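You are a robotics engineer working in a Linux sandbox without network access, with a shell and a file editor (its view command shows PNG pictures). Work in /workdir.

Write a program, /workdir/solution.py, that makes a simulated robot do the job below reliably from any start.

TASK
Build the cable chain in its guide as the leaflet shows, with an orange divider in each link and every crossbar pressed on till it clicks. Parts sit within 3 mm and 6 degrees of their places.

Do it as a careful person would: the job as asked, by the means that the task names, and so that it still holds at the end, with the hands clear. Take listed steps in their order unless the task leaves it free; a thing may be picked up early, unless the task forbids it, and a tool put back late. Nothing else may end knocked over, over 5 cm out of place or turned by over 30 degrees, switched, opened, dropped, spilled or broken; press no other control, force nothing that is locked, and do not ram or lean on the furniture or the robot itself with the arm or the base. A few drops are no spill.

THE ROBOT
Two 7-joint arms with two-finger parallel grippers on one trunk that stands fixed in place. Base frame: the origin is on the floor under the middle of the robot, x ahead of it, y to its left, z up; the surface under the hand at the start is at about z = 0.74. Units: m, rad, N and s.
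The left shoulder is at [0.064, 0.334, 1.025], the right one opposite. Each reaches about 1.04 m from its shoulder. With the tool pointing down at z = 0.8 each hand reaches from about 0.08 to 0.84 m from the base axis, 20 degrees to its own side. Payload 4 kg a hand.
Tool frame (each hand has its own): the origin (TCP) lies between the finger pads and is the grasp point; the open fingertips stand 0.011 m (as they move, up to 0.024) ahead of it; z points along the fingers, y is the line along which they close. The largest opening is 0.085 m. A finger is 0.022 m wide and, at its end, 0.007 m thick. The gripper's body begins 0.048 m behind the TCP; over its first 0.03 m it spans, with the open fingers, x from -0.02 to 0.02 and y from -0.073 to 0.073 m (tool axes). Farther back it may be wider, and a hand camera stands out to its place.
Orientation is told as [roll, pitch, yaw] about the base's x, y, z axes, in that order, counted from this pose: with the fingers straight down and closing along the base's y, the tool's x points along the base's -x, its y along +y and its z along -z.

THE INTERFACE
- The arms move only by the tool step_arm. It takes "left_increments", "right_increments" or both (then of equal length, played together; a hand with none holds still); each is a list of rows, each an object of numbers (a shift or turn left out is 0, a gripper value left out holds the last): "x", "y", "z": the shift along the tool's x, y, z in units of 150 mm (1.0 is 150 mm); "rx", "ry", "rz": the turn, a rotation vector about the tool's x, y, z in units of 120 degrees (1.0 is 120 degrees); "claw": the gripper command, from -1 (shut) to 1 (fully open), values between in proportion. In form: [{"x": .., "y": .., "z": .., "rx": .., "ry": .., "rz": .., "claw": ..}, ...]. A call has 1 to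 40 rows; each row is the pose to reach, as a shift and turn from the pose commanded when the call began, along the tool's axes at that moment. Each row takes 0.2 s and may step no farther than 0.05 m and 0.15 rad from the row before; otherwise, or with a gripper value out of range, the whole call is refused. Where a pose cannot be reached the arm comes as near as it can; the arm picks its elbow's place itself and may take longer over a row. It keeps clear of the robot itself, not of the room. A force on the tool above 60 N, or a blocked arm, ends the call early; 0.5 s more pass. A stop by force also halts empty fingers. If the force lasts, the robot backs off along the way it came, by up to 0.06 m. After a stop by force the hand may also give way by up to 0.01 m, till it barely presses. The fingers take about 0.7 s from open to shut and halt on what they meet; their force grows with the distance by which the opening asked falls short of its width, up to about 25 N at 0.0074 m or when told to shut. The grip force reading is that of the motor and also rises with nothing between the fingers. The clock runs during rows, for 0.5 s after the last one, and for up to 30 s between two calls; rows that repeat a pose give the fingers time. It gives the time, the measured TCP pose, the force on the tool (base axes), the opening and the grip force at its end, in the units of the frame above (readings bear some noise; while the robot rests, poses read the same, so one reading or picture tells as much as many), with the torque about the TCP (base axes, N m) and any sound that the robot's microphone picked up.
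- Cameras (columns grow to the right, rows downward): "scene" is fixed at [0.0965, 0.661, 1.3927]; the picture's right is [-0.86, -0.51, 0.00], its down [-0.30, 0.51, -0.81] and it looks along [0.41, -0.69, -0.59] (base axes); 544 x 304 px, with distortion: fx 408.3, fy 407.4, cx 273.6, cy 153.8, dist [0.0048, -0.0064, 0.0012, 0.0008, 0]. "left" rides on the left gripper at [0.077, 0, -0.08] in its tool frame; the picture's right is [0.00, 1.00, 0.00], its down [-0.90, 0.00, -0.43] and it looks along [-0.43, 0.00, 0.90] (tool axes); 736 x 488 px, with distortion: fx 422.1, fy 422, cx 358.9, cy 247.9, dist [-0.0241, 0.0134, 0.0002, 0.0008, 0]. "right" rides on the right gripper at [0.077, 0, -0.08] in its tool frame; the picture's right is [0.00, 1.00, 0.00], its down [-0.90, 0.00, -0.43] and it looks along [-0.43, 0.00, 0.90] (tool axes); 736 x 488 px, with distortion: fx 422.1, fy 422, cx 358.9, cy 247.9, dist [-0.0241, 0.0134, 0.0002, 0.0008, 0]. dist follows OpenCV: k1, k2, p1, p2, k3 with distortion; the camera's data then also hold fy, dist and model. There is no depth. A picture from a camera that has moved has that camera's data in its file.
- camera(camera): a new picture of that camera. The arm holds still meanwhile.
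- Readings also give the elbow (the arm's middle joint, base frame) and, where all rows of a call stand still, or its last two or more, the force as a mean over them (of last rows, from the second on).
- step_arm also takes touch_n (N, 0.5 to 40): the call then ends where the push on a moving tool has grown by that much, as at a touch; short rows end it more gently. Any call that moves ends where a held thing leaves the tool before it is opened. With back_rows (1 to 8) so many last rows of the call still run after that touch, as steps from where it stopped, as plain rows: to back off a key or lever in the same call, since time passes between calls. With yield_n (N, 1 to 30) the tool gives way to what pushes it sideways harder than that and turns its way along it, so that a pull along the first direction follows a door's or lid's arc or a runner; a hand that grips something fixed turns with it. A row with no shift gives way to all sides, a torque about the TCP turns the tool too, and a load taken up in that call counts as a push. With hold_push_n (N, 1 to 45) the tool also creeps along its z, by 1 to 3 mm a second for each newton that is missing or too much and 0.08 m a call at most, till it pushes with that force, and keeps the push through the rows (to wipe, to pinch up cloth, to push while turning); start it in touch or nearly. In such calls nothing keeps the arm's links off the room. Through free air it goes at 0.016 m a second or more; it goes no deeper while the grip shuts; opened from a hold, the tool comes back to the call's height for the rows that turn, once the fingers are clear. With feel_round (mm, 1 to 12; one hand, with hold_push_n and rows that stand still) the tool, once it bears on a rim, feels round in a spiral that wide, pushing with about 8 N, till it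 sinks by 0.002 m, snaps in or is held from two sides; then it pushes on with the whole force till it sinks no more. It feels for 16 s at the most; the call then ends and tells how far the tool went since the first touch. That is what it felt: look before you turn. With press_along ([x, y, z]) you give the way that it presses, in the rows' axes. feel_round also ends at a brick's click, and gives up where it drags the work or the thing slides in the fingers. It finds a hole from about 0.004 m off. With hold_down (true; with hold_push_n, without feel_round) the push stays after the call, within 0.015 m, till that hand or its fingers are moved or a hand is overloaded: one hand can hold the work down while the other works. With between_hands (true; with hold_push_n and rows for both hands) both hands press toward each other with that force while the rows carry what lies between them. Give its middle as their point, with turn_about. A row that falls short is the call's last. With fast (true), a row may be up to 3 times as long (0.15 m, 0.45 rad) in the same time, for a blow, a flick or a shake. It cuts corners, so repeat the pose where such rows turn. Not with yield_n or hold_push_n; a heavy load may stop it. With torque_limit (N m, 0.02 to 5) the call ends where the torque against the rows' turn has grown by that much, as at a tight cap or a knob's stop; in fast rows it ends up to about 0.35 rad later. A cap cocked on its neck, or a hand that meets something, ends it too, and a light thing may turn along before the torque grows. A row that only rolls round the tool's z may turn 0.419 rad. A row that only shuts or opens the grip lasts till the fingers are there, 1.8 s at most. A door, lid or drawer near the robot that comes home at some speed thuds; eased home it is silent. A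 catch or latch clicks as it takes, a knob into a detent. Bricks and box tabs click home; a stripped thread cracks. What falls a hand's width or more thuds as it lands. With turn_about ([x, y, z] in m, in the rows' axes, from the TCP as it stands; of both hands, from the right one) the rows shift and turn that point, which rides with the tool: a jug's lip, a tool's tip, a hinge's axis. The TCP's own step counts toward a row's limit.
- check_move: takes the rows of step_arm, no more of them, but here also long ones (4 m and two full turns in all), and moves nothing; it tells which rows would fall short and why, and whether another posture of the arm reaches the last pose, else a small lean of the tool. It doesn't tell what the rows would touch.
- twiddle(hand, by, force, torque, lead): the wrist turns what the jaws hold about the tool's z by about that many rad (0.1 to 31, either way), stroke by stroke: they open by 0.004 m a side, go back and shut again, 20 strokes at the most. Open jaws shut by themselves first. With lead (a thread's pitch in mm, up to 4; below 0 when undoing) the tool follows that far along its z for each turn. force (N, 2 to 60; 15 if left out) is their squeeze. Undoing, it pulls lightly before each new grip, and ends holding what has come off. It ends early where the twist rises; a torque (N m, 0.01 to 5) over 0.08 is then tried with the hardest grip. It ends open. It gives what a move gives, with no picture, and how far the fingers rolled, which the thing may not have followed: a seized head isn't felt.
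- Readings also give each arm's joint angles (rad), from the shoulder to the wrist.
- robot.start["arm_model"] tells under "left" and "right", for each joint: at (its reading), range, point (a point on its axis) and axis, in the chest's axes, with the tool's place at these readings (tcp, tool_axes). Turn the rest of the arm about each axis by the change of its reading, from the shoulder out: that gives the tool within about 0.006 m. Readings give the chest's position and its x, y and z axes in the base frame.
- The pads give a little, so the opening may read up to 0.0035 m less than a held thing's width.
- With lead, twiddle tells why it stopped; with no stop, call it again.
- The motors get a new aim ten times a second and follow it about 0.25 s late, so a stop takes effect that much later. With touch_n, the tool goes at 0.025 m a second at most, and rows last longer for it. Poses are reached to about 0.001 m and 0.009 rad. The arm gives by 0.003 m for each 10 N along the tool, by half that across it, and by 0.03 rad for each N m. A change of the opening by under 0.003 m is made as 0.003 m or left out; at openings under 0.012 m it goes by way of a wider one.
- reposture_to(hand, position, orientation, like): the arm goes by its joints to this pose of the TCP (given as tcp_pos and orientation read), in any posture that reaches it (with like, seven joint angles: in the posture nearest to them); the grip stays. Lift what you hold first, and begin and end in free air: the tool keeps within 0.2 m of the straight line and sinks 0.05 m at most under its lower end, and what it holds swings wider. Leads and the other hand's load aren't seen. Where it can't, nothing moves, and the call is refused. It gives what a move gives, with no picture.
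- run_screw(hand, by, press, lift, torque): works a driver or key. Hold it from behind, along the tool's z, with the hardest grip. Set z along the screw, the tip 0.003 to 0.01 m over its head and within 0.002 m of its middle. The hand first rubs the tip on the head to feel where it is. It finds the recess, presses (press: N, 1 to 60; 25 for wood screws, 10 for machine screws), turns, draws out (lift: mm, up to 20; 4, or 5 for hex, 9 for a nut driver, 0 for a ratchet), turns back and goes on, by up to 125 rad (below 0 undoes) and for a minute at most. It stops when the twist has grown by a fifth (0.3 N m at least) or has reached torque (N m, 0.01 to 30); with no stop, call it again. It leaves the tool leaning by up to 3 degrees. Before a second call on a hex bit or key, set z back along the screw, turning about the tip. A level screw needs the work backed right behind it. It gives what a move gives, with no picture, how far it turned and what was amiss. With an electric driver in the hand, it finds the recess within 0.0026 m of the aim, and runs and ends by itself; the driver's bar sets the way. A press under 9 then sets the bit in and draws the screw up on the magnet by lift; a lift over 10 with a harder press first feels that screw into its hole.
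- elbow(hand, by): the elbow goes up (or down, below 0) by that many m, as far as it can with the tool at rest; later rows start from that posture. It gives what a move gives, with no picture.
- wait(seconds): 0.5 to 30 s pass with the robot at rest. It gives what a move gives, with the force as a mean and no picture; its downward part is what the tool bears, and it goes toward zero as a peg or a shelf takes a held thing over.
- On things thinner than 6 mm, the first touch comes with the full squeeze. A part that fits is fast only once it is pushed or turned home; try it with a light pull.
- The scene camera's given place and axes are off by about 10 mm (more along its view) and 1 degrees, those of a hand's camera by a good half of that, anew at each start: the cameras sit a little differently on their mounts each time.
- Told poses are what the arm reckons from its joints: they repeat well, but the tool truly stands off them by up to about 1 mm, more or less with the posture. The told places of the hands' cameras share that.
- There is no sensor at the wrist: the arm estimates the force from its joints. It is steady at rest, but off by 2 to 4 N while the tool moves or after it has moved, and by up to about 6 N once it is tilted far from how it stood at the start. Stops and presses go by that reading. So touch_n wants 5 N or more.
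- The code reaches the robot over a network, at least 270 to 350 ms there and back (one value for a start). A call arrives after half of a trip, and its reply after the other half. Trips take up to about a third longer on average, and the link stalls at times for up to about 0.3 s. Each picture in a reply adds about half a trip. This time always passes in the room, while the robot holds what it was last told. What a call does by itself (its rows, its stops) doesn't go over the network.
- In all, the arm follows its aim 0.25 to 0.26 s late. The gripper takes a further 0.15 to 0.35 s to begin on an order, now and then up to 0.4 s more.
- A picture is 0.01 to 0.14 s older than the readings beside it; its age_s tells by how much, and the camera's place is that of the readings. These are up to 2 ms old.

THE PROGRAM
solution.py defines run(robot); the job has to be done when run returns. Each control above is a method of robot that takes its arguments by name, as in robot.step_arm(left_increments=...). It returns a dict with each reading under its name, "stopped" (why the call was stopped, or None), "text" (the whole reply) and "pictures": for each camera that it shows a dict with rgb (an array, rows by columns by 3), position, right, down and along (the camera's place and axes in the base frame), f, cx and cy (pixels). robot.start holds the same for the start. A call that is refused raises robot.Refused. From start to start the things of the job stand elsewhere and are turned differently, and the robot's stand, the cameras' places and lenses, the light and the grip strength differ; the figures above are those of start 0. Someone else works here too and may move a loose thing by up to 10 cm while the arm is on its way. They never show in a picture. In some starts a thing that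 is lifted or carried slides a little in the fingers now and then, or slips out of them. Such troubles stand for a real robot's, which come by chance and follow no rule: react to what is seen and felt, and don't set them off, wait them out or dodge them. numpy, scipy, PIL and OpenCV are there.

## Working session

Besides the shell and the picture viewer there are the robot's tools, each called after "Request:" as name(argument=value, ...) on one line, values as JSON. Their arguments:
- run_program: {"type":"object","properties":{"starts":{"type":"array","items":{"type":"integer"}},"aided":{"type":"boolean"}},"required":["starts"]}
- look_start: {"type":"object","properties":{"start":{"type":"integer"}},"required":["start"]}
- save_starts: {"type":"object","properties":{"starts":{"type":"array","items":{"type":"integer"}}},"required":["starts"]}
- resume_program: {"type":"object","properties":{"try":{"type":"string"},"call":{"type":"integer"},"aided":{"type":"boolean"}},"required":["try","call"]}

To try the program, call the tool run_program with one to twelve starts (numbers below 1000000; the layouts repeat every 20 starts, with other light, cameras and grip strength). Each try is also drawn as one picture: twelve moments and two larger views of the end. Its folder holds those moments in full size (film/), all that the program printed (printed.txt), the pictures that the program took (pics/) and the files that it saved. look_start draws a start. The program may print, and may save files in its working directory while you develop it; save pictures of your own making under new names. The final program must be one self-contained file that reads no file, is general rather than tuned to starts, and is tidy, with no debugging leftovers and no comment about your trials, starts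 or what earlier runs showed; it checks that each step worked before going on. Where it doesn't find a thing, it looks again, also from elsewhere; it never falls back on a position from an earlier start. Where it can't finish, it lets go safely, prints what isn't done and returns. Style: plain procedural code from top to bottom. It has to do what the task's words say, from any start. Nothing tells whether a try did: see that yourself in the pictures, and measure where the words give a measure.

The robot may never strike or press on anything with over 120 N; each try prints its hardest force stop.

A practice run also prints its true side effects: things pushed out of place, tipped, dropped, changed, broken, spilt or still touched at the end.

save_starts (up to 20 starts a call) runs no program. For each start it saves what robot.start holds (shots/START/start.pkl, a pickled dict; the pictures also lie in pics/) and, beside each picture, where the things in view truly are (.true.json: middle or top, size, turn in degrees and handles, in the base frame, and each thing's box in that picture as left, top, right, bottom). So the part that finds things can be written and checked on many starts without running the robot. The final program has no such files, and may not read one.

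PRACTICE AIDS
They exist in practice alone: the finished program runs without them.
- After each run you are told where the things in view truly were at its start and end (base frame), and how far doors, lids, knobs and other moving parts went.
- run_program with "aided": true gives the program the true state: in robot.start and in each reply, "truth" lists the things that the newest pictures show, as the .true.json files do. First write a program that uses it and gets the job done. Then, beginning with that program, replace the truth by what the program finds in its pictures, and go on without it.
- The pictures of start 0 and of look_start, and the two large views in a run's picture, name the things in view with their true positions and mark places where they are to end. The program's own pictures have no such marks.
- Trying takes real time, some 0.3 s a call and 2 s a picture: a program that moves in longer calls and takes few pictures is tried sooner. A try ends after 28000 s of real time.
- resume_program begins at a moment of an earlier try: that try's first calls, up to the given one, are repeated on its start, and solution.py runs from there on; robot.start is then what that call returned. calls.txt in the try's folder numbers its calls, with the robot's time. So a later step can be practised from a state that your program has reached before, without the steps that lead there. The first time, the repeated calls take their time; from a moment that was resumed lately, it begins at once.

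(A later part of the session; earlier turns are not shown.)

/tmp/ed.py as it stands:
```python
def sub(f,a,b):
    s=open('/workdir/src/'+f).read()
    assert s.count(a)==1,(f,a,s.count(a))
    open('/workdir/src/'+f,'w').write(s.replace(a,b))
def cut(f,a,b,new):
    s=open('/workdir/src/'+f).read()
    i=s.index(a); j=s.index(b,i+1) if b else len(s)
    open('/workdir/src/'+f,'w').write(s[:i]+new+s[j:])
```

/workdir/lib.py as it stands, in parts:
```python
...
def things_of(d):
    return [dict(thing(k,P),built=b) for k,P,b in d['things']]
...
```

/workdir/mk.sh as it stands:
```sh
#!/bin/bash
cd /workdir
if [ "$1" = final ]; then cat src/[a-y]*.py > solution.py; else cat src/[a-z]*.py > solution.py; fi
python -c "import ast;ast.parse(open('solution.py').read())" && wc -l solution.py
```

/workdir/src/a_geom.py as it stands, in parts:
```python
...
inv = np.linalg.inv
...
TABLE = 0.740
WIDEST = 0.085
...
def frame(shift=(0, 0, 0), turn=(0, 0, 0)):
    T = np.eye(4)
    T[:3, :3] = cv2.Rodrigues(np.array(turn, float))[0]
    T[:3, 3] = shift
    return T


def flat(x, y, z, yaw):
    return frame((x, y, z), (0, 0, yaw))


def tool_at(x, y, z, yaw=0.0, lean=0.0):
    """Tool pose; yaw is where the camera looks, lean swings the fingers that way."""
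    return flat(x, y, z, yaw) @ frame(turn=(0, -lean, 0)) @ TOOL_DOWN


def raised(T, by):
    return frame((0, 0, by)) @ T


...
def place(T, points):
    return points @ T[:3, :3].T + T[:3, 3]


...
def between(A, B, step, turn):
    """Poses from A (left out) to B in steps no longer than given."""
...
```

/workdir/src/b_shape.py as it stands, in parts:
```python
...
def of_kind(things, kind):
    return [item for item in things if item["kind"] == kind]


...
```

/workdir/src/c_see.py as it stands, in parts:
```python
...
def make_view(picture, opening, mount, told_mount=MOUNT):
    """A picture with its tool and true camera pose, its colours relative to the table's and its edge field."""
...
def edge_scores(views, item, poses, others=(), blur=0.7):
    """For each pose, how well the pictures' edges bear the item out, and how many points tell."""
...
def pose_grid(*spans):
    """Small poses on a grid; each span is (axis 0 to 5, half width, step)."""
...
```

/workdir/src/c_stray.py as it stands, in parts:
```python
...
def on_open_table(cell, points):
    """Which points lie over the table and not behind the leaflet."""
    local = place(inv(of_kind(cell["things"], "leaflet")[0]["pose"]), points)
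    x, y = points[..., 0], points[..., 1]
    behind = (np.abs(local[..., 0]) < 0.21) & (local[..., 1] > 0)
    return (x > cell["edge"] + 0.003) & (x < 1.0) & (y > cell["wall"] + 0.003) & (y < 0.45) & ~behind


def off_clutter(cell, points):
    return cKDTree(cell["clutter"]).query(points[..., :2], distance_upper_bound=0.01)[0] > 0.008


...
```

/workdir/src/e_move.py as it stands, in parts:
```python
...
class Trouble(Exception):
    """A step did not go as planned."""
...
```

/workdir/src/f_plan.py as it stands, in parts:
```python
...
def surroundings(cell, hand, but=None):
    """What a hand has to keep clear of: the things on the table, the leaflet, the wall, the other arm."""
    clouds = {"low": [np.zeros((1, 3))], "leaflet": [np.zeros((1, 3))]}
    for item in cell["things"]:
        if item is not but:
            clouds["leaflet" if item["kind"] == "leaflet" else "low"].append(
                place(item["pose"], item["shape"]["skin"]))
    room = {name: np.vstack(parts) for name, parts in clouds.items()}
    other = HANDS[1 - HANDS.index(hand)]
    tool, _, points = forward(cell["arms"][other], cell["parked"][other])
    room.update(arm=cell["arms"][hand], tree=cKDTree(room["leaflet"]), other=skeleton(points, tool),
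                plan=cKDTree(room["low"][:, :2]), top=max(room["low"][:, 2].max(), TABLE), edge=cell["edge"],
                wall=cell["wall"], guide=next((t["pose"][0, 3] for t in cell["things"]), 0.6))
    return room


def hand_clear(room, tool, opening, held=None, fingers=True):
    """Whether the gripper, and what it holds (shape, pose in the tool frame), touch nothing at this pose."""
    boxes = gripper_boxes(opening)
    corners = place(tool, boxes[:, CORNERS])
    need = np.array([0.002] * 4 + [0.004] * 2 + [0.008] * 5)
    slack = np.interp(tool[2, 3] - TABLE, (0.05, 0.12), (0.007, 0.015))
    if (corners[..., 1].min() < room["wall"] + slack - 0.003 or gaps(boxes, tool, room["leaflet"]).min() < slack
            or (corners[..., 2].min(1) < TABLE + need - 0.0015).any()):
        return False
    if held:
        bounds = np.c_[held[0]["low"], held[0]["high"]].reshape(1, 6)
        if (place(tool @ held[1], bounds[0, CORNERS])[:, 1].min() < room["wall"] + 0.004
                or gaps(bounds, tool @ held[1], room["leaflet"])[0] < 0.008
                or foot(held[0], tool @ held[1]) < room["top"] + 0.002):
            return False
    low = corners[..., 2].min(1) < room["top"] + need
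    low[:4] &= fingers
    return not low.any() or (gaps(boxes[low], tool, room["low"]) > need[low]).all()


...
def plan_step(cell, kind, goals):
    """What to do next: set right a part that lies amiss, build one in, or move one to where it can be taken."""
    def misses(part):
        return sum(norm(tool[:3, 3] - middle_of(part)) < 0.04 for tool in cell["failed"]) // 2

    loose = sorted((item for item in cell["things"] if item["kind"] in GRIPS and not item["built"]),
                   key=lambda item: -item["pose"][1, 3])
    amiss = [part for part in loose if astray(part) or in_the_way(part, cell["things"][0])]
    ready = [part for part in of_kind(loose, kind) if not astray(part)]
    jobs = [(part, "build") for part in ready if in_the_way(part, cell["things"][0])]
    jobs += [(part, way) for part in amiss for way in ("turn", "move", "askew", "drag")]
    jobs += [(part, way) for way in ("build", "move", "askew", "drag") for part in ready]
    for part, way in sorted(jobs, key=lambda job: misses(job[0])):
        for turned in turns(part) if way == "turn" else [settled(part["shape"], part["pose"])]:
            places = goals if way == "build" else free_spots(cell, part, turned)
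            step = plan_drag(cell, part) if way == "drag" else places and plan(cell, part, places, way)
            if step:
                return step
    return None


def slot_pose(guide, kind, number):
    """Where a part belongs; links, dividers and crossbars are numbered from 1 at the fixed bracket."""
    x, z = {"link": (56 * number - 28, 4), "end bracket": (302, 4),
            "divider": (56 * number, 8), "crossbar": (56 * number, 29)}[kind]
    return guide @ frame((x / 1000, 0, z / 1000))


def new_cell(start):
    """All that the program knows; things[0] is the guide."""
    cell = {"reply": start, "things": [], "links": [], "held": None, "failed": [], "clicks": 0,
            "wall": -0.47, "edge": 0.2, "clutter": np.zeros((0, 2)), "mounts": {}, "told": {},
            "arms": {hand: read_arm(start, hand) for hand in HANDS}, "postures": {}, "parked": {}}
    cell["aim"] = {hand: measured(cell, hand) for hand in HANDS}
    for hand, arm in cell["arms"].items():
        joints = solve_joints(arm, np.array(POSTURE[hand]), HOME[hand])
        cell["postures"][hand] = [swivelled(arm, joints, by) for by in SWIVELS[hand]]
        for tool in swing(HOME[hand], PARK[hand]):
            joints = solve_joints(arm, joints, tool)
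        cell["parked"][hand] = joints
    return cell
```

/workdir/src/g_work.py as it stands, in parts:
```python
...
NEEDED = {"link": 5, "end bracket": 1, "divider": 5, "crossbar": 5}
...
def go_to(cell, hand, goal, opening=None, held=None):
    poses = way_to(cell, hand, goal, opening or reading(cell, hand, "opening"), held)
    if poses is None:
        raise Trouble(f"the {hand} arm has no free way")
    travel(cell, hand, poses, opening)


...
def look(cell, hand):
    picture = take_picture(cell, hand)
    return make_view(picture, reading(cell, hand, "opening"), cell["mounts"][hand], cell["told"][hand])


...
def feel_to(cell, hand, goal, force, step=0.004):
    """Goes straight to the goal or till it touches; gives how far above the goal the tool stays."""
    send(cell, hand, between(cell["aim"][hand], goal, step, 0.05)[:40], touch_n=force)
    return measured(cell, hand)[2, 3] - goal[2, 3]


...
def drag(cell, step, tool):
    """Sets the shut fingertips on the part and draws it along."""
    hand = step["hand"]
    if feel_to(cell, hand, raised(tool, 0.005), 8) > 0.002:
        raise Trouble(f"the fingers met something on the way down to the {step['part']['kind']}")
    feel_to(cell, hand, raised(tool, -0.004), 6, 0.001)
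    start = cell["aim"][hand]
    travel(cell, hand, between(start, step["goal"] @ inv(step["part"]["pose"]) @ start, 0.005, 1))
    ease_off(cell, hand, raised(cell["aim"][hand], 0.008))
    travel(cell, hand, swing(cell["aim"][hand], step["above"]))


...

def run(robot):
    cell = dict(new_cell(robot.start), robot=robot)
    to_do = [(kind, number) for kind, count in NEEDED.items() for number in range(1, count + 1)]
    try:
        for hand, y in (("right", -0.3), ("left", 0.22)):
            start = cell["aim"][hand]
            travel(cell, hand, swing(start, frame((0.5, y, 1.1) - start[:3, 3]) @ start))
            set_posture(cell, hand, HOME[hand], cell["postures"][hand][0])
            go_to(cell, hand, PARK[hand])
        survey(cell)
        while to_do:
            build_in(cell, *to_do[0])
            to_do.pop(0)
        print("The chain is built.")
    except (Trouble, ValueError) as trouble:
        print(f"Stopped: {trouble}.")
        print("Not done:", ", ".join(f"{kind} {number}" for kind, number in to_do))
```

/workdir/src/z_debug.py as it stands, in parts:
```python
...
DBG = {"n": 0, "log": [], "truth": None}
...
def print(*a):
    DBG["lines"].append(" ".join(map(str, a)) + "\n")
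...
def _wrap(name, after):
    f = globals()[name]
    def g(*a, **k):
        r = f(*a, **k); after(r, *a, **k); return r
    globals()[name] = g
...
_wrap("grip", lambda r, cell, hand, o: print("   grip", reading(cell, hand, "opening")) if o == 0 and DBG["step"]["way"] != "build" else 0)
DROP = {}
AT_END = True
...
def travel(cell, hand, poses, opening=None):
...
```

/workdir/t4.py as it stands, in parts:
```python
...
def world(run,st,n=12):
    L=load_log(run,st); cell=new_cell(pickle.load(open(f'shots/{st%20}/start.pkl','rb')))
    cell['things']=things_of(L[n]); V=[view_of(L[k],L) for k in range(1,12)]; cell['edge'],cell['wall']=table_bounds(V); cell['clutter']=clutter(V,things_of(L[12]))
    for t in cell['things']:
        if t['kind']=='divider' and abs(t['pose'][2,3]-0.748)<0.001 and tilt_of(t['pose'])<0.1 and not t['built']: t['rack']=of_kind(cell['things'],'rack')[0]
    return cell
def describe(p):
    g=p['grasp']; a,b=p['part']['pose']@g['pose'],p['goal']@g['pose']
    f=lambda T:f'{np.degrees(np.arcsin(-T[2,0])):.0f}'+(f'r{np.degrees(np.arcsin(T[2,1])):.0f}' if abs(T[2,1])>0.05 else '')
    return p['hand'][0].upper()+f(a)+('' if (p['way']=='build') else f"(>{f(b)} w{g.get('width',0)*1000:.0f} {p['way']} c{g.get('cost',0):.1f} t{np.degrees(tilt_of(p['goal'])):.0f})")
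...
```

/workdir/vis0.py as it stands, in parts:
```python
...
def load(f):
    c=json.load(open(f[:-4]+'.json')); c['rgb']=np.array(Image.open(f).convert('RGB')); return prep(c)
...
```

Request:
run_program(starts=[161,181,201,221], aided=true)

```text
start 161: the program ran to its end; ended at 158 s after 52 calls; force stops 0; side effects: none; picture: runs/032_start161/film.png
truly, at the start (base frame, m): chain link middle [0.527, 0.176, 0.757], turned 133.0 degrees; divider middle [0.506, -0.388, 0.763], turned -88.0 degrees; chain link middle [0.784, 0.081, 0.757], turned -79.0 degrees; divider middle [0.548, -0.387, 0.763], turned -88.0 degrees; chain link middle [0.526, -0.151, 0.757], turned 50.0 degrees; divider middle [0.59, -0.385, 0.763], turned -88.0 degrees; chain link middle [0.527, -0.021, 0.757], turned -163.0 degrees; divider middle [0.632, -0.384, 0.763], turned -88.0 degrees; chain link middle [0.561, -0.271, 0.757], turned -18.0 degrees; divider middle [0.674, -0.382, 0.763], turned -88.0 degrees; end bracket middle [0.698, 0.247, 0.757], turned -160.0 degrees; crossbar middle [0.567, -0.462, 0.747], turned 86.0 degrees; crossbar middle [0.473, -0.529, 0.747], turned -165.0 degrees; crossbar middle [0.737, -0.406, 0.747], turned -157.0 degrees; crossbar middle [0.653, -0.275, 0.748], turned -18.0 degrees; crossbar middle [0.9, -0.516, 0.747], turned 54.0 degrees
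truly, at the end (base frame, m): chain link middle [0.527, 0.176, 0.757], turned 133.0 degrees; chain link middle [0.784, 0.081, 0.757], turned -79.0 degrees; chain link middle [0.526, -0.151, 0.757], turned 50.0 degrees; chain link middle [0.527, -0.021, 0.757], turned -163.0 degrees; chain link middle [0.561, -0.271, 0.757], turned -18.0 degrees; end bracket middle [0.698, 0.247, 0.757], turned -160.0 degrees; crossbar middle [0.737, -0.406, 0.747], turned -157.0 degrees; crossbar middle [0.653, -0.275, 0.748], turned -18.0 degrees; crossbar middle [0.839, -0.516, 0.747], turned 54.0 degrees; brown mailer right front ear middle [0.512, 0.52, 0.741], turned to -0.0 degrees (shut 90.0, open 0.0); oak sample middle [0.558, 0.34, 0.748], turned -4.0 degrees; brown mailer right inner wall middle [0.598, 0.444, 0.741], turned to 0.0 degrees (shut 90.0, open 0.0); brown mailer right wall top middle [0.598, 0.477, 0.741], turned to 0.0 degrees (shut 90.0, open 0.0); brown mailer right outer wall middle [0.598, 0.511, 0.741], turned to -0.0 degrees (shut 90.0, open 0.0); divider rest middle [0.59, -0.385, 0.748], turned -88.0 degrees; brown mailer front wall middle [0.511, 0.635, 0.741], turned to 0.0 degrees (shut 90.0, open 0.0)
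truly, parts that move: brown mailer right front ear turns from 90 (shut) to 0 (open) degrees: -0 at the start, -0 to -0 on the way, -0 at the end; brown mailer right inner wall turns from 90 (shut) to 0 (open) degrees: 0 at the start, 0 to 0 on the way, 0 at the end; brown mailer right wall top turns from 90 (shut) to 0 (open) degrees: 0 at the start, 0 to 0 on the way, 0 at the end; brown mailer right outer wall turns from 90 (shut) to 0 (open) degrees: -0 at the start, -0 to -0 on the way, -0 at the end; brown mailer front wall turns from 90 (shut) to 0 (open) degrees: 0 at the start, 0 to 0 on the way, 0 at the end
plan -0.5850000000000014 [ 0.56 -0.02 -0.83] [-0.07  0.  ]
short 0.0035 [-1.4, -0.2, 6.3]
F [0.8, 1.6, 2.9] [0.875, -0.517, 0.747] 54.0 0
F [2.3, 0.0, 3.5] [0.85, -0.517, 0.747] 54.0 0
F [2.6, -0.3, 3.9] [0.841, -0.516, 0.747] 54.0 0

start 181: the program ran to its end; ended at 159 s after 52 calls; force stops 0; side effects: none; picture: runs/032_start181/film.png
truly, at the start (base frame, m): chain link middle [0.527, 0.176, 0.757], turned 133.0 degrees; divider middle [0.506, -0.388, 0.763], turned -88.0 degrees; chain link middle [0.784, 0.081, 0.757], turned -79.0 degrees; divider middle [0.548, -0.387, 0.763], turned -88.0 degrees; chain link middle [0.526, -0.151, 0.757], turned 50.0 degrees; divider middle [0.59, -0.385, 0.763], turned -88.0 degrees; chain link middle [0.527, -0.021, 0.757], turned -163.0 degrees; divider middle [0.632, -0.384, 0.763], turned -88.0 degrees; chain link middle [0.561, -0.271, 0.757], turned -18.0 degrees; divider middle [0.674, -0.382, 0.763], turned -88.0 degrees; end bracket middle [0.698, 0.247, 0.757], turned -160.0 degrees; crossbar middle [0.567, -0.462, 0.747], turned 86.0 degrees; crossbar middle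 [0.473, -0.529, 0.747], turned -165.0 degrees; crossbar middle [0.737, -0.406, 0.747], turned -157.0 degrees; crossbar middle [0.653, -0.275, 0.748], turned -18.0 degrees; crossbar middle [0.9, -0.516, 0.747], turned 54.0 degrees
truly, at the end (base frame, m): chain link middle [0.527, 0.176, 0.757], turned 133.0 degrees; chain link middle [0.784, 0.081, 0.757], turned -79.0 degrees; chain link middle [0.526, -0.151, 0.757], turned 50.0 degrees; chain link middle [0.527, -0.021, 0.757], turned -163.0 degrees; chain link middle [0.561, -0.271, 0.757], turned -18.0 degrees; end bracket middle [0.698, 0.247, 0.757], turned -160.0 degrees; crossbar middle [0.567, -0.462, 0.747], turned 86.0 degrees; crossbar middle [0.473, -0.529, 0.747], turned -165.0 degrees; crossbar middle [0.737, -0.406, 0.747], turned -157.0 degrees; crossbar middle [0.653, -0.275, 0.748], turned -18.0 degrees; brown mailer right front ear middle [0.512, 0.52, 0.741], turned to -0.0 degrees (shut 90.0, open 0.0); oak sample middle [0.558, 0.34, 0.748], turned -4.0 degrees; brown mailer right inner wall middle [0.598, 0.444, 0.741], turned to 0.0 degrees (shut 90.0, open 0.0); brown mailer right wall top middle [0.598, 0.477, 0.741], turned to 0.0 degrees (shut 90.0, open 0.0); brown mailer right outer wall middle [0.598, 0.511, 0.741], turned to -0.0 degrees (shut 90.0, open 0.0); divider rest middle [0.59, -0.385, 0.748], turned -88.0 degrees
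truly, parts that move: brown mailer right front ear turns from 90 (shut) to 0 (open) degrees: -0 at the start, -0 to -0 on the way, -0 at the end; brown mailer right inner wall turns from 90 (shut) to 0 (open) degrees: 0 at the start, 0 to 0 on the way, 0 at the end; brown mailer right wall top turns from 90 (shut) to 0 (open) degrees: 0 at the start, 0 to 0 on the way, 0 at the end; brown mailer right outer wall turns from 90 (shut) to 0 (open) degrees: -0 at the start, -0 to -0 on the way, -0 at the end
plan -0.5850000000000014 [ 0.56 -0.02 -0.83] [-0.07  0.  ]
short 0.0002 [-0.5, -0.1, 0.1]
F [-0.3, 1.2, -1.2] [0.993, -0.546, 0.747] 62.0 0
F [-1.3, -0.9, -1.2] [0.993, -0.546, 0.747] 62.0 0
F [-0.8, -1.0, -1.2] [0.993, -0.546, 0.747] 62.0 0

start 201: the program ran to its end; ended at 177 s after 60 calls; force stops 0; side effects: none; picture: runs/032_start201/film.png
truly, at the start (base frame, m): chain link middle [0.527, 0.176, 0.757], turned 133.0 degrees; divider middle [0.506, -0.388, 0.763], turned -88.0 degrees; chain link middle [0.784, 0.081, 0.757], turned -79.0 degrees; divider middle [0.548, -0.387, 0.763], turned -88.0 degrees; chain link middle [0.526, -0.151, 0.757], turned 50.0 degrees; divider middle [0.59, -0.385, 0.763], turned -88.0 degrees; chain link middle [0.527, -0.021, 0.757], turned -163.0 degrees; divider middle [0.632, -0.384, 0.763], turned -88.0 degrees; chain link middle [0.561, -0.271, 0.757], turned -18.0 degrees; divider middle [0.674, -0.382, 0.763], turned -88.0 degrees; end bracket middle [0.698, 0.247, 0.757], turned -160.0 degrees; crossbar middle [0.567, -0.462, 0.747], turned 86.0 degrees; crossbar middle [0.473, -0.529, 0.747], turned -165.0 degrees; crossbar middle [0.737, -0.406, 0.747], turned -157.0 degrees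; crossbar middle [0.653, -0.275, 0.748], turned -18.0 degrees; crossbar middle [0.9, -0.516, 0.747], turned 54.0 degrees
truly, at the end (base frame, m): chain link middle [0.527, 0.176, 0.757], turned 133.0 degrees; chain link middle [0.784, 0.081, 0.757], turned -79.0 degrees; chain link middle [0.526, -0.151, 0.757], turned 50.0 degrees; chain link middle [0.527, -0.021, 0.757], turned -163.0 degrees; chain link middle [0.561, -0.271, 0.757], turned -18.0 degrees; end bracket middle [0.698, 0.247, 0.757], turned -160.0 degrees; crossbar middle [0.473, -0.529, 0.747], turned -165.0 degrees; brown mailer right front ear middle [0.512, 0.52, 0.741], turned to -0.0 degrees (shut 90.0, open 0.0); oak sample middle [0.558, 0.34, 0.748], turned -4.0 degrees; brown mailer right inner wall middle [0.598, 0.444, 0.741], turned to 0.0 degrees (shut 90.0, open 0.0); brown mailer right wall top middle [0.598, 0.477, 0.741], turned to 0.0 degrees (shut 90.0, open 0.0); brown mailer right outer wall middle [0.598, 0.511, 0.741], turned to -0.0 degrees (shut 90.0, open 0.0); divider rest middle [0.59, -0.385, 0.748], turned -88.0 degrees; brown mailer front wall middle [0.511, 0.635, 0.741], turned to 0.0 degrees (shut 90.0, open 0.0)
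truly, parts that move: brown mailer right front ear turns from 90 (shut) to 0 (open) degrees: -0 at the start, -0 to -0 on the way, -0 at the end; brown mailer right inner wall turns from 90 (shut) to 0 (open) degrees: 0 at the start, 0 to 0 on the way, 0 at the end; brown mailer right wall top turns from 90 (shut) to 0 (open) degrees: 0 at the start, 0 to 0 on the way, 0 at the end; brown mailer right outer wall turns from 90 (shut) to 0 (open) degrees: -0 at the start, -0 to -0 on the way, -0 at the end; brown mailer front wall turns from 90 (shut) to 0 (open) degrees: 0 at the start, 0 to 0 on the way, 0 at the end
plan -0.5850000000000014 [ 0.64 -0.03 -0.76] [-0.15  0.  ]
short 0.0038 [-3.5, -1.1, 0.6]
F [-3.2, -0.5, -0.7] [0.888, -0.516, 0.747] 54.0 4
F [-1.8, -0.7, -2.3] [0.887, -0.516, 0.747] 55.0 0
F [-1.7, 1.6, -1.7] [0.887, -0.516, 0.747] 55.0 0
F [-0.3, 1.8, -1.4] [0.887, -0.516, 0.747] 55.0 0
F [-3.5, 0.5, -3.2] [0.887, -0.516, 0.747] 55.0 0
F [-3.4, 2.1, -2.0] [0.887, -0.516, 0.747] 55.0 0

start 221: the program ran to its end; ended at 155 s after 52 calls; force stops 0; side effects: none; picture: runs/032_start221/film.png
truly, at the start (base frame, m): chain link middle [0.527, 0.176, 0.757], turned 133.0 degrees; divider middle [0.506, -0.388, 0.763], turned -88.0 degrees; chain link middle [0.784, 0.081, 0.757], turned -79.0 degrees; divider middle [0.548, -0.387, 0.763], turned -88.0 degrees; chain link middle [0.526, -0.151, 0.757], turned 50.0 degrees; divider middle [0.59, -0.385, 0.763], turned -88.0 degrees; chain link middle [0.527, -0.021, 0.757], turned -163.0 degrees; divider middle [0.632, -0.384, 0.763], turned -88.0 degrees; chain link middle [0.561, -0.271, 0.757], turned -18.0 degrees; divider middle [0.674, -0.382, 0.763], turned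 -88.0 degrees; end bracket middle [0.698, 0.247, 0.757], turned -160.0 degrees; crossbar middle [0.567, -0.462, 0.747], turned 86.0 degrees; crossbar middle [0.473, -0.529, 0.747], turned -165.0 degrees; crossbar middle [0.737, -0.406, 0.747], turned -157.0 degrees; crossbar middle [0.653, -0.275, 0.748], turned -18.0 degrees; crossbar middle [0.9, -0.516, 0.747], turned 54.0 degrees
truly, at the end (base frame, m): chain link middle [0.527, 0.176, 0.757], turned 133.0 degrees; divider middle [0.506, -0.388, 0.763], turned -88.0 degrees; chain link middle [0.784, 0.081, 0.757], turned -79.0 degrees; divider middle [0.548, -0.387, 0.763], turned -88.0 degrees; chain link middle [0.526, -0.151, 0.757], turned 50.0 degrees; divider middle [0.59, -0.385, 0.763], turned -88.0 degrees; chain link middle [0.527, -0.021, 0.757], turned -163.0 degrees; divider middle [0.632, -0.384, 0.763], turned -88.0 degrees; chain link middle [0.561, -0.271, 0.757], turned -18.0 degrees; divider middle [0.674, -0.382, 0.763], turned -88.0 degrees; end bracket middle [0.698, 0.247, 0.757], turned -160.0 degrees; crossbar middle [0.567, -0.462, 0.747], turned 86.0 degrees; crossbar middle [0.473, -0.529, 0.747], turned -165.0 degrees; crossbar middle [0.737, -0.406, 0.747], turned -157.0 degrees; crossbar middle [0.653, -0.275, 0.748], turned -18.0 degrees; crossbar middle [0.837, -0.517, 0.747], turned 54.0 degrees
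truly, parts that move: brown mailer right front ear turns from 90 (shut) to 0 (open) degrees: -0 at the start, -0 to -0 on the way, -0 at the end
plan -0.5850000000000014 [ 0.56 -0.03 -0.83] [-0.07  0.  ]
short 0.0039 [-1.2, -0.2, 5.0]
F [1.7, 0.4, 5.5] [0.876, -0.516, 0.747] 54.0 0
F [2.7, 0.6, 4.5] [0.851, -0.517, 0.747] 54.0 0
F [3.1, 2.0, 4.4] [0.839, -0.517, 0.747] 54.0 0
```

```bash
cd /workdir && python - <<'E'
exec(open('/tmp/ed.py').read())
sub('g_work.py','''    feel_to(cell, hand, raised(tool, -0.004), 6, 0.001)
    start = cell["aim"][hand]
    travel(cell, hand, between(start, step["goal"] @ inv(step["part"]["pose"]) @ start, 0.005, 1))
''','''    if feel_to(cell, hand, raised(tool, -0.005), 7, 0.001) < 0.001:
        raise Trouble(f"the {step['part']['kind']} is not under the fingers")
    start = raised(cell["aim"][hand], -0.0007)
    travel(cell, hand, [start] + between(start, step["goal"] @ inv(step["part"]["pose"]) @ start, 0.005, 1))
''')
sub('f_plan.py','''                wall=cell["wall"], guide=next((t["pose"][0, 3] for t in cell["things"]), 0.6))''','''                wall=cell["wall"], guide=next((t["pose"][0, 3] for t in cell["things"]), 0.6), berth=cell["berth"])''')
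sub('f_plan.py','''    slack = np.interp(tool[2, 3] - TABLE, (0.05, 0.12), (0.007, 0.015))''','''    slack = room["berth"] * np.interp(tool[2, 3] - TABLE, (0.05, 0.12), (0.007, 0.015))''')
sub('f_plan.py','''    for part, way in sorted(jobs, key=lambda job: misses(job[0])):
''','''    for berth, (part, way) in product((1, 0.55), sorted(jobs, key=lambda job: misses(job[0]))):
        cell["berth"] = berth
''')
sub('f_plan.py','''"failed": [], "clicks": 0,''','''"failed": [], "clicks": 0, "berth": 1,''')
E
cat > t41.py <<'E'
from t4 import *
W=pickle.load(open('worlds.pkl','rb'))
print({k:len(v[0]) for k,v in W.items()})
E
python t41.py; ls runs | grep -v "^00" | tr '\n' ' '
```

```text
{1: 14, 17: 14, 20: 14, 22: 14, 23: 14, 25: 14, 27: 14, 30: 14, 34: 14, 35: 14, 36: 14, 39: 14}
010_start0 011_start0 012_start0 013_start0 013_start12 013_start6 013_start8 014_start46 014_start51 014_start52 014_start55 015_start1000 015_start1002 015_start1004 015_start1007 015_start1009 015_start1010 015_start1011 015_start1013 016_start14 017_start40 017_start42 017_start49 017_start53 018_start62 018_start65 018_start73 018_start78 019_start65 020_start1 021_start1 022_start78 023_start65 024_start1 025_start81 025_start82 025_start85 025_start93 026_start103 026_start105 026_start96 026_start97 026_start98 026_start99 027_start120 027_start124 027_start127 027_start130 028_start124 028_start131 028_start134 028_start135 029_start146 029_start148 029_start149 030_start2000 030_start2001 030_start2002 030_start2003 030_start2004 030_start2005 030_start2006 030_start2007 030_start2008 030_start2009 032_start161 032_start181 032_start201 032_start221 
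```

```bash
cd /workdir && cat > t42.py <<'E'
from t4 import *
SRC={0:(27,120),1:(25,81),2:(25,82),3:(26,103),4:(28,124),5:(26,105),6:(29,146),7:(27,127),8:(29,148),9:(29,149),10:(27,130),11:(28,131),12:(14,52),13:(25,93),14:(28,134),15:(28,135),16:(26,96),17:(26,97),18:(26,98),19:(26,99)}
out={}
for k,(r,s) in SRC.items():
    try:
        c=world(r,s); out[k]=dict(things=[(t['kind'],t['pose'],t['built']) for t in c['things']],edge=c['edge'],wall=c['wall'],clutter=c['clutter']); print(k,len(c['things']),end='; ')
    except Exception as e: print(k,'ERR',repr(e))
pickle.dump(out,open('worlds20.pkl','wb'))
E
python t42.py
cat > t43.py <<'E'
from t4 import *
W=pickle.load(open('worlds20.pkl','rb'))
def cell_of(k):
    cell=new_cell(pickle.load(open(f'shots/{k}/start.pkl','rb'))); cell.update(W[k]); cell['things']=things_of(W[k])
    for t in of_kind(cell['things'],'divider'): t['rack']=of_kind(cell['things'],'rack')[0]
    return cell
def stage(k,kind,i):
    """all earlier kinds and all other parts of this kind built"""
    cell=cell_of(k); G=cell['things'][0]['pose']; part=of_kind(cell['things'],kind)[i]
    for kd in NEEDED:
        for n,t in enumerate(t for t in of_kind(cell['things'],kd) if t is not part): t.update(pose=slot_pose(G,kd,n+1),built=True); t.pop('rack',None)
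        if kd==kind: break
    g=slot_pose(G,kind,NEEDED[kind])
    return cell,part,[g]+([g@flat(0,0,0,np.pi)] if kind in('divider','crossbar') else [])
def solve(cell,kind,goals):
    out=''
    for tr in range(5):
        p=plan_step(cell,kind,goals)
        if not p: return out+' NONE'
        out+=' '+describe(p)+('' if cell['berth']==1 else '!tight')
        p['part']['pose']=p['goal']
        if p['way']=='build': return out
    return out+' LOOP'
if __name__=='__main__':
  for k in map(int,sys.argv[1:]):
    rng=np.random.default_rng(k)
    for kind,i in [(kd,i) for kd in ('link','end bracket','crossbar') for i in range(NEEDED[kd])]:
        cell,part,goals=stage(k,kind,i); P=part['pose']
        for tr in range(50):
            a=rng.uniform(0,7); d=rng.uniform(0.04,0.1)
            part['pose']=frame((d*np.cos(a),d*np.sin(a),0))@P@flat(0,0,0,rng.uniform(-.3,.3))
            sk=place(part['pose'],part['shape']['skin']); room=surroundings(cell,'left',but=part)
            if on_open_table(cell,sk).all() and room['plan'].query(sk[:,:2])[0].min()>0.005 and off_clutter(cell,sk).all(): break
        xy=part['pose'][:2,3].copy(); yaw=np.degrees(np.arctan2(part['pose'][1,0],part['pose'][0,0])); t0=time.time()
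        r=solve(cell,kind,goals)
        print(k,kind,i,xy.round(3),round(yaw),f'wall{xy[1]-cell["wall"]:.3f}',f'{time.time()-t0:.0f}s',r,flush=True)
E
export OMP_NUM_THREADS=1 OPENBLAS_NUM_THREADS=1
(python t43.py 0 1 2 3 4 5 6 7 8 9 > v/d1.txt 2>&1 &) ; (python t43.py 10 11 12 13 14 15 16 17 18 19 > v/d2.txt 2>&1 &); sleep 420; cat v/d1.txt v/d2.txt | wc -l; cat v/d1.txt v/d2.txt | grep "NONE\|LOOP\|tight\|drag\|Error"
```

```text
0 19; 1 19; 2 19; 3 19; 4 19; 5 19; 6 19; 7 19; 8 19; 9 19; 10 19; 11 19; 12 19; 13 19; 14 19; 15 19; 16 19; 17 19; 18 19; 19 19; 220
```

```bash
cd /workdir && pgrep -f t43.py; cat v/d1.txt v/d2.txt | grep "(" | cut -c1-150; cat v/d1.txt v/d2.txt | awk '{print $(NF-1)}' | grep s$ | sort -n | uniq -c | tail -4
```

```text
1 link 0 [0.841 0.101] -82 wall0.688 3s  R-23(>-23 w58 move c0.8 t0) L-45(>-45 w6 move c2.2 t0) R0
1 link 1 [0.585 0.145] 134 wall0.733 2s  R-23(>-23 w58 move c0.8 t0) R0
1 link 3 [ 0.534 -0.096] 59 wall0.491 2s  R-23(>-23 w58 move c0.8 t0) R0
1 link 4 [ 0.535 -0.208] -2 wall0.379 2s  R-23(>-23 w58 move c0.8 t0) R-0
1 end bracket 0 [0.773 0.282] -158 wall0.870 3s  R-23(>-23 w58 move c0.8 t0) L-15(>-15 w58 move c0.2 t0) R-0
1 crossbar 2 [ 0.835 -0.547] 62 wall0.041 10s  R-30(>-30 w18 askew c1.6 t0) R0
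2 link 0 [ 0.456 -0.039] 179 wall0.446 1s  R-0(>-0 w18 move c0.1 t0) R-0
2 link 1 [0.422 0.015] -15 wall0.500 2s  R-0(>-0 w18 move c0.1 t0) R-0
2 link 2 [ 0.408 -0.101] -170 wall0.384 1s  R-0(>-0 w18 move c0.1 t0) R-0
2 link 3 [ 0.415 -0.278] 147 wall0.207 1s  R-0(>-0 w18 move c0.1 t0) R-0
2 link 4 [0.422 0.297] -63 wall0.782 1s  R-0(>-0 w18 move c0.1 t0) L-8
2 end bracket 0 [0.448 0.145] 108 wall0.630 1s  R-0(>-0 w18 move c0.1 t0) R-0
4 crossbar 4 [ 0.75  -0.512] 103 wall0.023 2s  R30(>30 w58 move c1.3 t0) R0
5 link 3 [ 0.725 -0.053] 89 wall0.435 2s  R-15(>-15 w6 move c0.5 t0) R-0
5 crossbar 4 [ 0.733 -0.444] 134 wall0.043 7s  R-38(>-38 w58 move c1.6 t0) R0
7 crossbar 0 [ 0.497 -0.439] 157 wall0.146 1s  R-0(>-0 w18 move c0.1 t0) R0
9 crossbar 4 [ 0.855 -0.33 ] 54 wall0.153 4s  R-30(>-30 w18 move c0.9 t0) R0
11 crossbar 0 [ 0.325 -0.477] 142 wall0.058 20s  R8(>8 w18 move c0.2 t0) R0
11 crossbar 4 [ 0.342 -0.476] -10 wall0.059 2s  R-0(>-0 w18 move c0.3 t0) R-0
12 crossbar 2 [ 0.855 -0.36 ] 82 wall0.125 1s  R-23(>-23 w18 move c0.6 t0) R0
12 crossbar 3 [ 0.483 -0.436] 29 wall0.049 2s  R15(>15 w18 move c0.4 t0) R-0
13 crossbar 2 [ 0.722 -0.442] 154 wall0.043 1s  R8(>8 w18 move c0.3 t0) R0
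13 crossbar 3 [ 0.671 -0.219] 179 wall0.266 2s  R0(>0 w18 move c0.1 t0) R0
13 crossbar 4 [ 0.71  -0.431] 169 wall0.054 1s  R0(>0 w18 move c0.2 t0) R0
14 link 4 [0.629 0.078] 82 wall0.563 2s  L-0(>-0 w6 move c0.3 t0) R-8
14 end bracket 0 [0.772 0.279] 62 wall0.764 7s  L-15(>-15 w58 move c0.2 t0) R-0
15 crossbar 4 [ 0.739 -0.161] 114 wall0.326 1s  R-8(>-8 w18 move c0.2 t0) R0
16 crossbar 0 [ 0.421 -0.496] 152 wall0.039 2s  R7(>7 w18 move c0.3 t0) R0
16 crossbar 4 [ 0.736 -0.299] 19 wall0.236 5s  R8(>8 w18 move c0.3 t0) R0
17 end bracket 0 [0.752 0.351] -154 wall0.838 1s  L-8(>-8 w58 move c0.1 t0) R-8
17 crossbar 4 [ 0.768 -0.431] 27 wall0.057 1s  R15(>15 w18 move c0.4 t0) R-8
19 end bracket 0 [0.749 0.324] -163 wall0.809 1s  L-8(>-8 w58 move c0.1 t0) R-8
19 crossbar 2 [ 0.49  -0.452] 42 wall0.033 2s  R22(>22 w18 move c0.9 t0) R-7
     61 1s
      7 2s
      1 3s
      1 5s
```

```bash
cd /workdir && python - <<'E'
exec(open('/tmp/ed.py').read())
sub('g_work.py','''def run(robot):
''','''def inspect(cell):
    """Looks down on the whole chain from high above; gives the kinds of the parts that do not show in their places."""
    x, y, _ = slot_pose(cell["things"][0]["pose"], "end bracket", 1)[:3, 3]
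    go_to(cell, "right", tool_at(min(x, 0.6) - 0.04, y - 0.02, 1.08, np.pi / 2), WIDEST)
    view, built = look(cell, "right"), [item for item in cell["things"] if item["built"]]
    near = pose_grid((0, 0.003, 0.001), (1, 0.003, 0.001))
    return [item["kind"] for item in built[1:]
            if edge_scores([view], item, item["pose"] @ near, built)[0].max() < 0.1]


def run(robot):
''')
sub('g_work.py','''        print("The chain is built.")
''','''        print("The chain is built.")
        for kind in inspect(cell):
            print(f"The last look does not show one {kind} in its place.")
''')
sub('z_debug.py','DROP = {}','''def _insp(r, cell):
    view = make_view(DBG["last"]["pic"], WIDEST, cell["mounts"]["right"], cell["told"]["right"]); built = [item for item in cell["things"] if item["built"]]
    near = pose_grid((0, 0.003, 0.001), (1, 0.003, 0.001))
    print("inspect", " ".join(f'{item["kind"][0]}{s[0].max():.2f}/{s[1]}' for item in built[1:] for s in [edge_scores([view], item, item["pose"] @ near, built)]))
_wrap("inspect", _insp)
DROP = {}''')
E
./mk.sh
```

```text
1908 solution.py
```

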